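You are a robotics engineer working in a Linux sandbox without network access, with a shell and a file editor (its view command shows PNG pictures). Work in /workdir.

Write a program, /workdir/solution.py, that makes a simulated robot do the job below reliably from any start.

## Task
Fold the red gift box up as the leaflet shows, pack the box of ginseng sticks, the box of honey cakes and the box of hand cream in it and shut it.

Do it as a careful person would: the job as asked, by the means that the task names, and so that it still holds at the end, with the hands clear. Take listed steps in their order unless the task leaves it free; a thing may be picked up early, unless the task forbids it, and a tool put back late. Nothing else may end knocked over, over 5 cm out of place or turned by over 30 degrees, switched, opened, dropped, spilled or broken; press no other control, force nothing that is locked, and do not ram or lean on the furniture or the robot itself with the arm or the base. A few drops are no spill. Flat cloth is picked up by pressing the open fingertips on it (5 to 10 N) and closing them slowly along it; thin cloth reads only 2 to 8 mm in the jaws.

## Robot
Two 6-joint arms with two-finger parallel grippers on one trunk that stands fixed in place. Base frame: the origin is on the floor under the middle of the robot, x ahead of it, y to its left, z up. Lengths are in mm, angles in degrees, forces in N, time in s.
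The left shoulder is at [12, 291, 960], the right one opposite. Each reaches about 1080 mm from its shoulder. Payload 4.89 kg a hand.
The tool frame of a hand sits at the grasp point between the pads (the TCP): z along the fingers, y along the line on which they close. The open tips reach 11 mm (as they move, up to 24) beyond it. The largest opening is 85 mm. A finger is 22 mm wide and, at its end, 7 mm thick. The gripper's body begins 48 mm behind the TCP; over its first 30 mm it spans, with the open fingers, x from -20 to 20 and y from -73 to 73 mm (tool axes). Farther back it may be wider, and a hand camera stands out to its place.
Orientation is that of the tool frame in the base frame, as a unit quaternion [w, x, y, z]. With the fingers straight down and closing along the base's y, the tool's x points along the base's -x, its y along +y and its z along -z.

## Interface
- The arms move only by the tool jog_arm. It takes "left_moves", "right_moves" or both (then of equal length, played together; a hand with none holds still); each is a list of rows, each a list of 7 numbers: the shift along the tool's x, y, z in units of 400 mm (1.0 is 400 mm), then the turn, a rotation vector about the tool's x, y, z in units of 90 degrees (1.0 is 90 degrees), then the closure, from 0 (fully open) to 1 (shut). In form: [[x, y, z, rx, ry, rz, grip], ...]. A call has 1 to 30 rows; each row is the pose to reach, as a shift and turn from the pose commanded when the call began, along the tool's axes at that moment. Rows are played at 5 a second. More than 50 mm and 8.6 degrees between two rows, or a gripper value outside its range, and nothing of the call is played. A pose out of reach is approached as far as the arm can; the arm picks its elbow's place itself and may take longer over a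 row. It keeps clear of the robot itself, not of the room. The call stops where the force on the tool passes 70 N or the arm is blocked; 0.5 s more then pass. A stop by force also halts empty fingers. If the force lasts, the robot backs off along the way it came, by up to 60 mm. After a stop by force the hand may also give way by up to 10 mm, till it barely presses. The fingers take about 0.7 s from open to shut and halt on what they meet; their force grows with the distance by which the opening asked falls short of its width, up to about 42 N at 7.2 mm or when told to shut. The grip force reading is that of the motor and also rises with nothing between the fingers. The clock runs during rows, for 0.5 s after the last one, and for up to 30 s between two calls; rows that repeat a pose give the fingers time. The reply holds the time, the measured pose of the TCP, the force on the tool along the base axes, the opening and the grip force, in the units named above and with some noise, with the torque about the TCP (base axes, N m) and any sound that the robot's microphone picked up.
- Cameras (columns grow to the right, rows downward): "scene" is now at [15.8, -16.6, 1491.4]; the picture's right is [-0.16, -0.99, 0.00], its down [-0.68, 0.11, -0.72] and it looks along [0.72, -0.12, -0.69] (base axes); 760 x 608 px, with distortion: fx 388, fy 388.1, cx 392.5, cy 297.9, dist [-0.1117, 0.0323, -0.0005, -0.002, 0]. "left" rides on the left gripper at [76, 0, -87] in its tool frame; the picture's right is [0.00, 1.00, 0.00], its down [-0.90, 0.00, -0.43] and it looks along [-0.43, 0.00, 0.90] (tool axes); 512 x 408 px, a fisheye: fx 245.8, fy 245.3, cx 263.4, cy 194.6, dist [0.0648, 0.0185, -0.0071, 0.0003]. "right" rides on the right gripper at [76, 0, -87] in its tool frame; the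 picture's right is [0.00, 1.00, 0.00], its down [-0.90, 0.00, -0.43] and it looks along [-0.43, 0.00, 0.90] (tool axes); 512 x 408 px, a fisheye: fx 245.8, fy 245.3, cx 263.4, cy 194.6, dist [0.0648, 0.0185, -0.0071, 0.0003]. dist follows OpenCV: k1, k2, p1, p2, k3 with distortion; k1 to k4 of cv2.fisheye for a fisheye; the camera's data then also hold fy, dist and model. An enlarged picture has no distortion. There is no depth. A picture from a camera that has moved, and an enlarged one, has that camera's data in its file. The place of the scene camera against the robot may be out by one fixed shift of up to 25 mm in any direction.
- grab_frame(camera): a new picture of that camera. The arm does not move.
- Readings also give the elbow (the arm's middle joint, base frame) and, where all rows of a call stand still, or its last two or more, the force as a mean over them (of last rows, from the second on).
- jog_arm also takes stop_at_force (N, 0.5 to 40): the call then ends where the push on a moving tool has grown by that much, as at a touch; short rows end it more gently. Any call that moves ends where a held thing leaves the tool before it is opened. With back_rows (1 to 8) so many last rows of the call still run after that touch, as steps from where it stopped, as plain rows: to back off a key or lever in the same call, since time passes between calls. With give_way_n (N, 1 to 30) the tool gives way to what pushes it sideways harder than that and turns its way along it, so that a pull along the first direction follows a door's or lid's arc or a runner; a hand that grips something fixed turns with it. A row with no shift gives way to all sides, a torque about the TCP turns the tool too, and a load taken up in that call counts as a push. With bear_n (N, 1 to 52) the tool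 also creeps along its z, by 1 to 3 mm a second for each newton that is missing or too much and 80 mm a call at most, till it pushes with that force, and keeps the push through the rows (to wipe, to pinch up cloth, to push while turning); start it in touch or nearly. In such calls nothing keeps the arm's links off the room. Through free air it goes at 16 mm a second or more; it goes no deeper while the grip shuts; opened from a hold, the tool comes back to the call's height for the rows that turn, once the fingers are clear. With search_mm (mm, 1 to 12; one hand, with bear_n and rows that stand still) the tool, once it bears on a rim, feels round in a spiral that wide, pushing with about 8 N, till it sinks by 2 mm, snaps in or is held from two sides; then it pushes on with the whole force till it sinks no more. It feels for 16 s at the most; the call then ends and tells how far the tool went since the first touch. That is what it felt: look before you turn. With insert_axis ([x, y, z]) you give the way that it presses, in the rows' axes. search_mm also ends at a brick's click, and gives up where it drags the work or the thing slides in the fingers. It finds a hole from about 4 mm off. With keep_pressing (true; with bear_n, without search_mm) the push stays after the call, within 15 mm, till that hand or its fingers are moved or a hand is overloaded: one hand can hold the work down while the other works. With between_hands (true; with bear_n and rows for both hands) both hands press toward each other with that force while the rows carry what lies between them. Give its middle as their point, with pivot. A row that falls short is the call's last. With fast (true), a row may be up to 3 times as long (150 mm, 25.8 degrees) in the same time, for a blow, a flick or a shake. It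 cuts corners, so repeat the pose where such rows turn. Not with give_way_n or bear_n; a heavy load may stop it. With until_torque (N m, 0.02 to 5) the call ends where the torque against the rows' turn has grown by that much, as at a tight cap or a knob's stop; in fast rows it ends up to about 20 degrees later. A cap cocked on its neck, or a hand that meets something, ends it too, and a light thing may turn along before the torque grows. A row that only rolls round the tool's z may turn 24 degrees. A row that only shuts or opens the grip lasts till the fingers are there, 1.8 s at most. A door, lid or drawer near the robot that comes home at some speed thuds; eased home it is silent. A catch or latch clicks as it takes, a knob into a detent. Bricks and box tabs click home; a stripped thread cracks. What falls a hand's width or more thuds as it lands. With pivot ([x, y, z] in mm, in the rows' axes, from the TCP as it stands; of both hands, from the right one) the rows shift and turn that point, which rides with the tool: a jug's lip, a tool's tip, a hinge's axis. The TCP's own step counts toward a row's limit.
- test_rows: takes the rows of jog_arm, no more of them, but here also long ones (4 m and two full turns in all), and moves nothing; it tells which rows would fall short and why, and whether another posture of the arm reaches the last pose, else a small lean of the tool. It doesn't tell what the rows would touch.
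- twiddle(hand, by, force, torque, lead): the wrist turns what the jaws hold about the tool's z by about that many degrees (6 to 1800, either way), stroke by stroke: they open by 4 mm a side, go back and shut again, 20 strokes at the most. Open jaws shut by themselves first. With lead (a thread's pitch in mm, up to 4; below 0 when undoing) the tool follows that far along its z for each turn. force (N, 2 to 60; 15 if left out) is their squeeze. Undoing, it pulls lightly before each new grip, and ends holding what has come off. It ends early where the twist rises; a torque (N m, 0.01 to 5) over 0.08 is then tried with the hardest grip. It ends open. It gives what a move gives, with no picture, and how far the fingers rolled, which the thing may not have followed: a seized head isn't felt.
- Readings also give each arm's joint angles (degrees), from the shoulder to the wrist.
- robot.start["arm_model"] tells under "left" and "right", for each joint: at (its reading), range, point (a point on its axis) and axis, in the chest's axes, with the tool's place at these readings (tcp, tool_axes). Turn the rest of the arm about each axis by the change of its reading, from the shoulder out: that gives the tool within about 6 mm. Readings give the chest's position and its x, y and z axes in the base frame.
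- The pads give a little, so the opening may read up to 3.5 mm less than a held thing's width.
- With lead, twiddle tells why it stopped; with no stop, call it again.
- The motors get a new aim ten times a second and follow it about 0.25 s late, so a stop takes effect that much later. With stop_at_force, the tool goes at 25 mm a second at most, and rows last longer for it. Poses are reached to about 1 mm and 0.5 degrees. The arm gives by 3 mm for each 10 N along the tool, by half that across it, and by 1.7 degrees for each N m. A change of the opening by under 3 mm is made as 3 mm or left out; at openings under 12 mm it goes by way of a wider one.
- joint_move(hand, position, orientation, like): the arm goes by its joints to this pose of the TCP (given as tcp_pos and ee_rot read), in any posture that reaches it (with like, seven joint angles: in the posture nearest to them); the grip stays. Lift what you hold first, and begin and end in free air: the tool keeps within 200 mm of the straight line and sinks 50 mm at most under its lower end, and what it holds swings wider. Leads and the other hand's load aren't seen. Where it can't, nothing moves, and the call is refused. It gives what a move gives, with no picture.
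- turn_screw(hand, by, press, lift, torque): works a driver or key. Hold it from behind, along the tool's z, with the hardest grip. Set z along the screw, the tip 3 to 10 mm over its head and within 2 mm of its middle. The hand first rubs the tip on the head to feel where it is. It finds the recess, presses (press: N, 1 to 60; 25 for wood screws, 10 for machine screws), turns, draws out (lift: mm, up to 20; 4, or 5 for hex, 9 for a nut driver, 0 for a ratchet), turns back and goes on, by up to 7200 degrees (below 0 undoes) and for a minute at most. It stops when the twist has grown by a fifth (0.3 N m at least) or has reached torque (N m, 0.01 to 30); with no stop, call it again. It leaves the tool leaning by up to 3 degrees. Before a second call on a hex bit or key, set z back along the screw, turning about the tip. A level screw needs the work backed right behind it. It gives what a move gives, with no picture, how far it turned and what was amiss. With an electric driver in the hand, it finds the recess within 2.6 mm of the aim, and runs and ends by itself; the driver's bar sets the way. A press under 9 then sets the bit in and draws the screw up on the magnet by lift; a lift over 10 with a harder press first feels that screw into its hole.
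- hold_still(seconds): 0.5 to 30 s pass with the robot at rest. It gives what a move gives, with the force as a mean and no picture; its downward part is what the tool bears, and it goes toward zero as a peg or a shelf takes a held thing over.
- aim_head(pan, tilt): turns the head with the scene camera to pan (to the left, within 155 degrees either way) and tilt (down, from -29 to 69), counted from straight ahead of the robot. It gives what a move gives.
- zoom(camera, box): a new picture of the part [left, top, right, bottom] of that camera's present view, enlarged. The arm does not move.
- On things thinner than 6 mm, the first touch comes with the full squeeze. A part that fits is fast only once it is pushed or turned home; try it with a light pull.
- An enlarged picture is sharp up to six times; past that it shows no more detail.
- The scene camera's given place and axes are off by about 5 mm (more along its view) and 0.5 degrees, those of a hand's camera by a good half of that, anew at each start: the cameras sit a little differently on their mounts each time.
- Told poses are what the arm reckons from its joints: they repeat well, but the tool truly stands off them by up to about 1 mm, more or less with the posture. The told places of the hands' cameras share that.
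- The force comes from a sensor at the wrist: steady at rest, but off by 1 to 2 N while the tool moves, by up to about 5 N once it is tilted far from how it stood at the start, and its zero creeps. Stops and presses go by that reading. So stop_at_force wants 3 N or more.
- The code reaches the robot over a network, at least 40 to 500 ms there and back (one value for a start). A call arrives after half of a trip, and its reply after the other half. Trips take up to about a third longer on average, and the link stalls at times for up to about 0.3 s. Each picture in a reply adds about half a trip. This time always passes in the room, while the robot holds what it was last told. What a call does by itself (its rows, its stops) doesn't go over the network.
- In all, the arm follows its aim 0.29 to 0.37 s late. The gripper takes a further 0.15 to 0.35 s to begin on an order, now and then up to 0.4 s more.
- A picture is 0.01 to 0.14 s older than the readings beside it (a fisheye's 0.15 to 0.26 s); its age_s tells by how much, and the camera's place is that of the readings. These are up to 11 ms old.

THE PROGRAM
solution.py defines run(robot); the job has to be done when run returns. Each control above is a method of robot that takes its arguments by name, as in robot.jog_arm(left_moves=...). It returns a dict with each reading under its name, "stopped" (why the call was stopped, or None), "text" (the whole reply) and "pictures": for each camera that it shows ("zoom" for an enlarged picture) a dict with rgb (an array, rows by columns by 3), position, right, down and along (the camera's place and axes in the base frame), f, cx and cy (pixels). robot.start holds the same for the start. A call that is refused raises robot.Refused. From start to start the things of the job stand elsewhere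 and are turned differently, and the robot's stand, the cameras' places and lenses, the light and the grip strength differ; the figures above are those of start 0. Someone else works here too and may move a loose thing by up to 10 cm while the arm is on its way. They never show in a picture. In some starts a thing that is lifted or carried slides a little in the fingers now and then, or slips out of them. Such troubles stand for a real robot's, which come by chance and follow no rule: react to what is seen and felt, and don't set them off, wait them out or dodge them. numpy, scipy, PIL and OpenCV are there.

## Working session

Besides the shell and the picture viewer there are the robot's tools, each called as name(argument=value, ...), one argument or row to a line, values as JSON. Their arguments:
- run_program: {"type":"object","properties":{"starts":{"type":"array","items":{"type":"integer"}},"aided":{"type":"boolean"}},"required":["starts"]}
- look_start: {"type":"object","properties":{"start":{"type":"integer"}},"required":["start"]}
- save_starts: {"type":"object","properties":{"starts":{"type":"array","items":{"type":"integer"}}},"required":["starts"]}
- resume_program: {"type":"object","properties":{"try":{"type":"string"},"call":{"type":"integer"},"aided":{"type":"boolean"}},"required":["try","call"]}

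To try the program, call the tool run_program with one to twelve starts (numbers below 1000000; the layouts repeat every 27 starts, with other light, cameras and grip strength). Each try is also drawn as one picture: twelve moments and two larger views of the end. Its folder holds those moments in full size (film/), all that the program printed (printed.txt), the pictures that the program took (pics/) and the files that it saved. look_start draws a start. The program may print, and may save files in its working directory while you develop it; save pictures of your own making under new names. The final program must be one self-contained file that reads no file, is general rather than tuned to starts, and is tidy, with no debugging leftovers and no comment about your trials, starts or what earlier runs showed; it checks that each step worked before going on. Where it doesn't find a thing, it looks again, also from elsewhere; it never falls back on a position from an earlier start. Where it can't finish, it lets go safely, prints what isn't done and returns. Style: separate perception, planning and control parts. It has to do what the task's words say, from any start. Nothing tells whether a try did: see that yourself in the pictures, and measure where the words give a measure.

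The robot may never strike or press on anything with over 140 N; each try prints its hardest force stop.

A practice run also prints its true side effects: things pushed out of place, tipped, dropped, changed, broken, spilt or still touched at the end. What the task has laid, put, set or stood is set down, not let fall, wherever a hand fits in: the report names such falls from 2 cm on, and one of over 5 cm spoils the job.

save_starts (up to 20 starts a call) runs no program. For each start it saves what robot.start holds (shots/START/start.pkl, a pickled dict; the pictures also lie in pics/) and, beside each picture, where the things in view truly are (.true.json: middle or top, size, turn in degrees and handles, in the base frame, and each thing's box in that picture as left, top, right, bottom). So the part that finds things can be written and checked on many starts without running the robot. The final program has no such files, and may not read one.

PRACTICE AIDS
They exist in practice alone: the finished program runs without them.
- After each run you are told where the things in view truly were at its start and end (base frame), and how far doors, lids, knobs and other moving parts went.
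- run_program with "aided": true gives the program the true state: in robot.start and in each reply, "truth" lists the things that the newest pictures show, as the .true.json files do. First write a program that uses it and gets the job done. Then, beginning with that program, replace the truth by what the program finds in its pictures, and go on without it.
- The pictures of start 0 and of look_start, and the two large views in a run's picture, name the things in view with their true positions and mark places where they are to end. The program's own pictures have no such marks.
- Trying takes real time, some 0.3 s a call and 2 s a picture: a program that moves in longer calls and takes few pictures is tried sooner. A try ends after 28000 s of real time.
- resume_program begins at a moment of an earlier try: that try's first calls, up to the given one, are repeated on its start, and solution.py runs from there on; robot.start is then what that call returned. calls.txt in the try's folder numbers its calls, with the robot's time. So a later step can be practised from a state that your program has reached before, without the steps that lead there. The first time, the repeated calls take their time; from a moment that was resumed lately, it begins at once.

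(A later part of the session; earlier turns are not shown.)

```bash
cd /workdir && for f in dev/e5.py dev/e6.py dev/e7.py dev/e8.py dev/e9.py dev/kin.py dev/chk.py dev/cam.py tmp/c1.py tmp/t1.py sheet.py mk.sh last.sh lg.sh; do echo "=== $f"; cat $f; done; ls runs; nproc; free -g
```

```text
=== dev/e5.py
def run(robot):
    b=Bot(robot)
    b.frame(); y0=b.yaw; c0=b.O[:2].copy(); b.O=V(0,0,725); b.B=np.eye(3); b.yaw=0
    def P(s,c,y,z,k=1): return ((*(c+rot('z',y)[:2,:2]@V(156+k,-71.5-k)*s),z),tool(y-90),1)
    b.both([P(-1,c0,y0,120,12),P(-1,c0,y0,9,12)],[P(1,c0,y0,120,12),P(1,c0,y0,9,12)])
    Z=-.8
    b.both([P(-1,c0,y0,Z,12),P(-1,c0,y0,Z)],[P(1,c0,y0,Z,12),P(1,c0,y0,Z)],step=4,tag='down')
    way=[(c0,y0),(V(570,5),y0),(V(570,5),-65),(V(585,60),-90)]; path=[]
    for (ca,ya),(cb,yb) in zip(way,way[1:]):
        n=int(max(np.linalg.norm(cb-ca)/6,abs(yb-ya)/1.8))+1
        path+=[(ca+(cb-ca)*k/n,ya+(yb-ya)*k/n) for k in range(1,n+1)]
    for i in range(0,len(path),10):
        p=path[i:i+10]; print(p[-1])
        b.both([P(-1,c,y,Z) for c,y in p],[P(1,c,y,Z) for c,y in p],tag='slid')
    c2=path[-1][0]
    b.both([P(-1,c2,-90,1,6),P(-1,c2,-90,60,6)],[P(1,c2,-90,1,6),P(1,c2,-90,60,6)])
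    b.O=V(*c2,725); b.B=rot('z',-90); b.yaw=-90; park(b,'left','right')
    b.grab('scene'); b.frame(); print('frame',b.O,b.yaw,b.n)
    if abs(b.yaw+90)<5: backwall(b)
=== dev/e6.py
def run(robot):
    b=Bot(robot); b.grab('scene'); b.frame(); backwall(b); frontwall(b)
    letgo(b,'left',130); hold(b,'left',*sidehold(1),25,via=130); b.grab('scene'); b.frame(False); ears(b,1)
    letgo(b,'left',130); b.go('left',((-200,-30,150),None)); hold(b,'right',*sidehold(-1),25,via=130); b.grab('scene'); b.frame(False); ears(b,-1)
    b.shot((0,0,50),200); print(b.n)
=== dev/e7.py
def run(robot):
    b=Bot(robot); b.grab('scene'); b.frame(False)
    letgo(b,'right',130); b.go('right',((230,-20,140),None)); shold(b,1); sidewall(b,1); print('calls',b.n)
    h='right'; s=1; R=sideR(s,0)
    b.go(h,((s*95,0,24),R,1),((s*95,0,24),R),((s*95,0,24),R),tag='squeeze')
    b.go(h,((s*95,0,24),R,G(40)),((s*95,0,24),R),((s*95,0,24),R),tag='open')
    b.go(h,((95,-10,120),R),((95,-10,120),R,1),((95,0,84),R),tag='above')
    for z in (77,75,73,71,69,67): b.go(h,((95,0,z),R),step=1.5,tag=f'z{z}')
    b.go(h,((95,-10,130),R),((220,-20,150),None)); letgo(b,'left',130); b.go('left',((-220,-20,150),None)); b.shot((0,0,50),160); b.log('left')
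=== dev/e8.py
def run(robot):
    b=Bot(robot); b.grab('scene'); b.frame(False)
    for i,ph in ((2,32),):
        b.go('right',((300,-20,150),None),((380,260,130),tool(48,20,228))); b.grab('right'); items(b); pack(b,i,ph,hi=2)
    b.go('right',((220,-20,150),tool(-90))); b.shot((0,0,50),160); items(b); b.log('right')
=== dev/e9.py
def run(robot):
    b=Bot(robot); b.grab('scene'); b.frame(False)
    b.go('left',((-260,-20,170),tool(-90))); pinch(b,-1); b.grab('scene'); b.frame(False); wing(b,1); unpinch(b,-1)
    pinch(b,1); b.grab('scene'); b.frame(False); wing(b,-1); fork(b); unpinch(b,1); b.grab('scene'); b.frame(False); print('calls',b.n); shut(b)
=== dev/kin.py
import numpy as np, pickle
from scipy.spatial.transform import Rotation as Rot
class Kin:
    def __init__(s,m,chest=(0,0,960)):
        i=[0,1,3,4,5,6]
        s.at=np.array(m['at'])[i]; s.rng=np.array(m['range'])[i]; s.pt=np.array(m['point'])[i]+chest; s.ax=np.array(m['axis'])[i]
        s.ax/=np.linalg.norm(s.ax,axis=1)[:,None]; s.tcp=np.array(m['tcp'])+chest; s.R=np.array(m['tool_axes']).T
    def fk(s,q):
        R=np.eye(3); t=np.zeros(3); P=[]; A=[]
        Rs=Rot.from_rotvec(s.ax*np.radians(q-s.at)[:,None]).as_matrix()
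        for k in range(6):
            P.append(R@s.pt[k]+t); A.append(R@s.ax[k])
            t=R@(s.pt[k]-Rs[k]@s.pt[k])+t; R=R@Rs[k]
        return R@s.tcp+t,R@s.R,np.array(P),np.array(A)
    def ik(s,p,R,q,it=30):
        q=q.copy()
        for _ in range(it):
            p0,R0,P,A=s.fk(q); e=np.r_[p-p0,300*Rot.from_matrix(R@R0.T).as_rotvec()]
            if np.linalg.norm(e)<.3: break
            J=np.vstack([np.cross(A,p0-P).T,300*A.T]); d=np.degrees(J.T@np.linalg.solve(J@J.T+25*np.eye(6),e))
            q=np.clip(q+d*min(1,15/abs(d).max()),s.rng[:,0],s.rng[:,1])
        return q,np.linalg.norm(e)
=== dev/chk.py
import numpy as np, cv2
from scipy.spatial.transform import Rotation as Rot
def _seg(a,b,xs,r=6,n=7):
    P=[];a=np.array(a,float);b=np.array(b,float)
    for t in np.linspace(0,1,n):
        for x in xs:
            for k in range(4): P.append((x,*(a+(b-a)*t+r*np.array([np.cos(k*np.pi/2),np.sin(k*np.pi/2)]))))
    return P
def gripper(gap):
    dy=37-(85.4-gap)/2; dz=np.sqrt(57.5**2-dy**2); fi=np.array([13.2+dy,60.9+dz]); fo=fi+(18,-6.5); tip=fi[1]+44.5
    th=np.radians(45.8*(1-gap/85)); cj=np.array([30.6+31.5*np.cos(th)+6.1*np.sin(th),54.9+31.5*np.sin(th)-6.1*np.cos(th)])
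    G={}
    G['pad']=[(x,gap/2+y,tip-z) for x in(-11,0,11) for y in(0,7) for z in np.linspace(0,37,9)]
    G['fol']=[(x,gap/2+y,tip-z) for x in(-7,7) for y,z in((10,7),(13,11),(14,20),(18,30),(24,40))]+_seg(fi,fo,(-13.5,13.5),5,3)
    G['link']=_seg(fo,cj,(-13.5,13.5))+_seg((13.2,60.9),fi,(-19.5,19.5),5)+_seg((30.6,54.9),cj,(-13,13))
    G={k:np.vstack([np.array(v),np.array(v)*(1,-1,1)]) for k,v in G.items()}
    A=np.linspace(0,2*np.pi,24,endpoint=False)
    G['body']=np.array([(r*np.cos(a),r*np.sin(a),z) for z,r in((55,37),(40,38),(20,38),(0,38),(-20,40),(-45,40),(-70,44),(-100,44),(-130,44),(-155,44)) for a in A]+[(x,y,z) for x in(-22,0,22) for y in(-22,0,22) for z in(75,)]+[(x,y,65) for x in(-30,30) for y in(-25,0,25)])
    G['cam']=np.array([(76+x,y,138.4-87+z) for x in(-20,0,20) for y in(-15,0,15) for z in(-30,-12,6)]+[(x,0,20) for x in(45,55)])
    return {k:v-(0,0,138.4) for k,v in G.items()}
def _T(ax,p,deg):
    R=Rot.from_rotvec(np.array(ax,float)*deg,degrees=True).as_matrix(); M=np.eye(4); M[:3,:3]=R; M[:3,3]=np.array(p)-R@p; return M
def panels(A):
    g=lambda k:A.get(k,0); P={}
    rect=lambda x0,x1,y0,y1:[(x0,y0),(x1,y0),(x1,y1),(x0,y1)]
    F=_T((-1,0,0),(0,-59,1.5),g('F')); B=_T((1,0,0),(0,59,1.5),g('B')); L=B@_T((1,0,0),(0,134,1.5),g('L'))
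    P['base']=(np.eye(4),rect(-98,98,-59,59)); P['F']=(F,rect(-96,96,-134.5,-59)); P['B']=(B,rect(-96,96,59,134)); P['L']=(L,rect(-87,87,134,249))
    P['T']=(L@_T((1,0,0),(0,248.4,1.5),g('T')),[(-81,249),(81,249),(81,303),(76,312),(66,317),(-66,317),(-76,312),(-81,303)])
    for n,s in(('l',-1),('r',1)):
        ear=[(95,62),(146,62.5),(149,66),(149,117),(125,130.5),(95,132)]; ax=(0,-s,0); m=lambda Q,t=1:[(s*x,t*y) for x,y in Q]
        P[n+'be']=(B@_T(ax,(s*95,0,1.5),g(n+'be')),m(ear)); P[n+'fe']=(F@_T(ax,(s*95,0,1.5),g(n+'fe')),m(ear,-1))
        P[n+'w']=(L@_T(ax,(s*87,0,1.5),g(n+'w')),m([(87,138),(98,139),(120,149),(140,168),(152,187),(152,219),(87,243)]))
        O=_T(ax,(s*98.3,0,1.5),g(n+'o')); S=O@_T(ax,(s*173.3,0,1.5),g(n+'t')); I=S@_T(ax,(s*180.1,0,1.5),g(n+'i'))
        P[n+'o']=(O,m(rect(98.3,174,-60.5,60.5))); P[n+'t']=(S,m(rect(173.3,180.1,-57,57))); P[n+'i']=(I,m([(180.1,-57),(255,-53),(255,53),(180.1,57)]))
    return P
def pdist(pts,M,poly):
    q=(pts-M[:3,3])@M[:3,:3]; a=np.array(poly,float); e=np.roll(a,-1,0)-a
    d=q[:,None,:2]-a; t=np.clip((d*e).sum(2)/(e*e).sum(1),0,1); de=np.linalg.norm(d-t[...,None]*e,axis=2).min(1)
    cr=e[:,0]*d[...,1]-e[:,1]*d[...,0]; inside=(cr>=0).all(1)|(cr<=0).all(1); de[inside]=0
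    return np.hypot(de,np.maximum(abs(q[:,2]-1.5)-1.5,0))
def clear(p,R,gap,A,skip=()):
    """TCP pose in box frame -> sorted list of (distance, part, panel)"""
    out=[]; P=panels(A)
    for k,v in gripper(gap).items():
        w=v@R.T+p; out.append((round(float(w[:,2].min()),1),k,'table'))
        for n,(M,poly) in P.items():
            if (k,n) in skip or n in skip: continue
            out.append((round(float(pdist(w,M,poly).min()),1),k,n))
    return sorted(o for o in out if o[1:] not in skip)
def pair(p,R,g,p2,R2,g2):
    from scipy.spatial import cKDTree
    a=np.vstack(list(gripper(g).values()))@R.T+p; b=np.vstack(list(gripper(g2).values()))@R2.T+p2
    return round(float(cKDTree(a).query(b)[0].min()),1)
=== dev/cam.py
import numpy as np, cv2, json
from PIL import Image
def load(path):
    c=json.load(open(path[:-4]+'.json')); c={k:(np.array(v) if isinstance(v,list) else v) for k,v in c.items()}
    c['rgb']=np.array(Image.open(path).convert('RGB')); return c
def project(c,P):
    d=np.asarray(P,float)-c['position']; z=d@c['along']; x=d@c['right']; y=d@c['down']
    m=c.get('model'); k=c.get('dist')
    if m=='fisheye':
        r=np.hypot(x,y); t=np.arctan2(r,z); s=t*(1+k[0]*t**2+k[1]*t**4+k[2]*t**6+k[3]*t**8)/np.maximum(r,1e-9); x,y=x*s,y*s
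    else:
        x,y=x/z,y/z
        if k is not None and len(k):
            r2=x*x+y*y; s=1+k[0]*r2+k[1]*r2**2+k[4]*r2**3
            x,y=x*s+2*k[2]*x*y+k[3]*(r2+2*x*x),y*s+k[2]*(r2+2*y*y)+2*k[3]*x*y
    return np.stack([c['cx']+c['f']*x,c['cy']+c.get('fy',c['f'])*y],-1)
def rectify(c,O,ex,ey,xs,ys):
    X,Y=np.meshgrid(xs,ys); uv=project(c,np.array(O)+X[...,None]*np.array(ex)+Y[...,None]*np.array(ey)).astype(np.float32)
    return cv2.remap(c['rgb'],uv[...,0],uv[...,1],cv2.INTER_CUBIC)
=== tmp/c1.py
import sys; sys.path.insert(0,'dev')
from lib0 import *
from builtins import print
from chk import *; from kin import *
from scipy.spatial import cKDTree
st=pickle.load(open('shots/0/start.pkl','rb')); K={h:Kin(st['arm_model'][h]) for h in('left','right')}
B=rot('z',-90); O=V(585,60,725); Q={h:K[h].at for h in K}
def tcp(w): g=85*(1-w[2]); return V(*w[0])-w[1][:,2]*tipext(g),w[1],g
def foot(p,a,q,b):
    t=np.linalg.lstsq(np.stack([a,-b],1),q-p,rcond=None)[0]; return p+a*t[0]
def arm(h,q):
    """spheres (x,y,z,r) in the box frame"""
    p,R,P,A=K[h].fk(q); W2=foot(P[4],A[4],P[5],A[5]); W1=foot(P[3],A[3],P[4],A[4]); S=foot(P[0],A[0],P[1],A[1])
    n=A[3]*np.sign(A[3]@(W1-S)); Fe=W1-n*127; E=P[2]+n*((Fe-P[2])@n); u=(W2-W1)/100
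    seg=[(p-R[:,2]*150,W2-R[:,2]*20,42),(W1-u*20,W2,42),(Fe-n*20,W1,42),(E,Fe,42),(E,E-n*0+n*130,60)]
    return np.array([(*(B.T@(a+(b-a)*t-O)),r) for a,b,r in seg for t in np.linspace(0,1,12)])
def track(h,p,R):
    q=Q[h]; p0,R0,_,_=K[h].fk(q); rv=Rot.from_matrix(R0.T@R).as_rotvec(); n=int(max(np.linalg.norm(p-p0)/60,np.linalg.norm(rv)/.2))+1
    for k in range(1,n+1): q,e=K[h].ik(p0+(p-p0)*k/n,R0@Rot.from_rotvec(rv*k/n).as_matrix(),q,40)
    return q,e
def show(h,w,A,skip=(),other=None,tag='',n=3):
    p,R,g=tcp(w); q,e=track(h,O+B@p,B@R); Q[h]=q if e<1 else K[h].at; S=arm(h,q); o=''
    if other is not None:
        h2='left' if h=='right' else 'right'; p2,R2,g2=tcp(other); q2,e2=K[h2].ik(O+B@p2,B@R2,Q[h2],80); S2=arm(h2,q2)
        full=lambda S,p,R,g:np.vstack([S,np.c_[np.vstack(list(gripper(g).values()))[::2]@R.T+p,np.zeros(len(np.vstack(list(gripper(g).values()))[::2]))]])
        a=full(S,p,R,g); b=full(S2,p2,R2,g2); d=np.linalg.norm(a[:,None,:3]-b[:,:3],axis=2)-a[:,None,3]-b[:,3]
        o=f'pair {pair(p,R,g,p2,R2,g2):.0f} arms {d.min():.0f}'
    m=min((pdist(S[:,:3],M,poly)-S[:,3]).min() for M,poly in panels(A).values())
    print(tag,' '.join(f'{k}-{pn}:{d:.0f}' for d,k,pn in clear(p,R,g,A,skip)[:n]),q.round().astype(int),f'IKERR{e:.0f}' if e>1 else '',f'low{(S[:,2]-S[:,3]).min():.0f} armcard{m:.0f}',o)
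=== tmp/t1.py
import sys,pickle,json,time
exec(open('src/a_model.py').read()+open('src/b_see.py').read())
np.set_printoptions(precision=1,suppress=True,linewidth=220)
for n in range(27):
    st=pickle.load(open(f'shots/{n}/start.pkl','rb')); b={t['name']:t for t in json.load(open(f'shots/{n}/pics/000_scene.true.json'))['things']}['red gift box']
    M={c:np.zeros(6) for c in CAMERAS}; V=[View(c,st['pictures'][c],M[c]) for c in CAMERAS]; t=time.time()
    box=search_box(V[0],Box(vec(700,-50,725),0),300,25,np.arange(-180,180,10)); box=search_box(V[0],box,24,6,np.arange(-8,9,2)); b0=box
    box=search_box(V[1],box,48,6,np.arange(-4,5,2)); t1=time.time()-t
    box,M=fit_box(V[1:],box,M,{},3,{c:[2,2,2,.25,.25,.25] for c in CAMERAS[1:]})
    print(n,(b0.origin-b['centre'])[:2],round(b0.yaw-b['yaw']),'fit',box.origin-b['centre']+(0,0,1),round(box.yaw-b['yaw'],1),support(V[1:],box),M['left'],M['right'],f'{t1:.1f} {time.time()-t:.1f}')
=== sheet.py
#!/usr/bin/env python3
import sys,glob,os
from PIL import Image,ImageDraw
# sheet.py [run-prefix|-] cols width [numbers...]
runs=sorted(glob.glob('/workdir/runs/*/'))
r=runs[-1] if len(sys.argv)<2 or sys.argv[1]=='-' else [x for x in runs if os.path.basename(x[:-1]).startswith(sys.argv[1])][-1]
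cols=int(sys.argv[2]) if len(sys.argv)>2 else 2; w=int(sys.argv[3]) if len(sys.argv)>3 else 600
fs=[f for f in sorted(glob.glob(r+'pics/*.png')) if not os.path.basename(f).startswith('000')]
if len(sys.argv)>4:
    a=sys.argv[4:]
    if a[0][0]=='-': fs=fs[int(a[0]):]
    elif a[0] in('zoom','left','right','scene'): fs=[f for f in fs if a[0] in os.path.basename(f)]; fs=fs[int(a[1]):(int(a[2]) if len(a)>2 else None)] if len(a)>1 else fs
    else: fs=[f for f in fs if int(os.path.basename(f).split('_')[0]) in map(int,a)]
h=int(w*.8); M=Image.new('RGB',(cols*w,((len(fs)-1)//cols+1)*h))
for i,f in enumerate(fs):
    im=Image.open(f).convert('RGB').resize((w,h),Image.LANCZOS); ImageDraw.Draw(im).text((4,2),os.path.basename(f)[:-4],fill=(0,255,0),font_size=16); M.paste(im,(i%cols*w,i//cols*h))
M.save('/workdir/tmp/s.jpg',quality=88); print(r,len(fs))
=== mk.sh
#!/bin/bash
cd /workdir; cat "$@" > solution.py
=== last.sh
#!/bin/bash
ls -d /workdir/runs/*/ | sort | tail -${1:-1} | head -1
=== lg.sh
#!/bin/bash
sed -E 's/ (B|F|lbe|lfe|rbe|rfe|li|ri|lo|ro|lt|rt)=-?[0-9]+//g' $(/workdir/last.sh)/log.txt | cut -c1-230
003_start0
004_start0
005_start0
006_start0
007_start0
008_start0
009_start0
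010_start0
011_start0
012_start0
013_start0
014_start0
015_start0
016_start0
017_start0
018_start0
019_start0
020_start0
021_start0
022_start0
023_start0
024_start0
025_start0
026_start0
027_start0
028_start0
029_start0
030_start0
031_start0
032_start0
033_start0
034_start0
035_start0
036_start0
2
               total        used        free      shared  buff/cache   available
Mem:               3           0           3           0           0           3
Swap:              0           0           0
```

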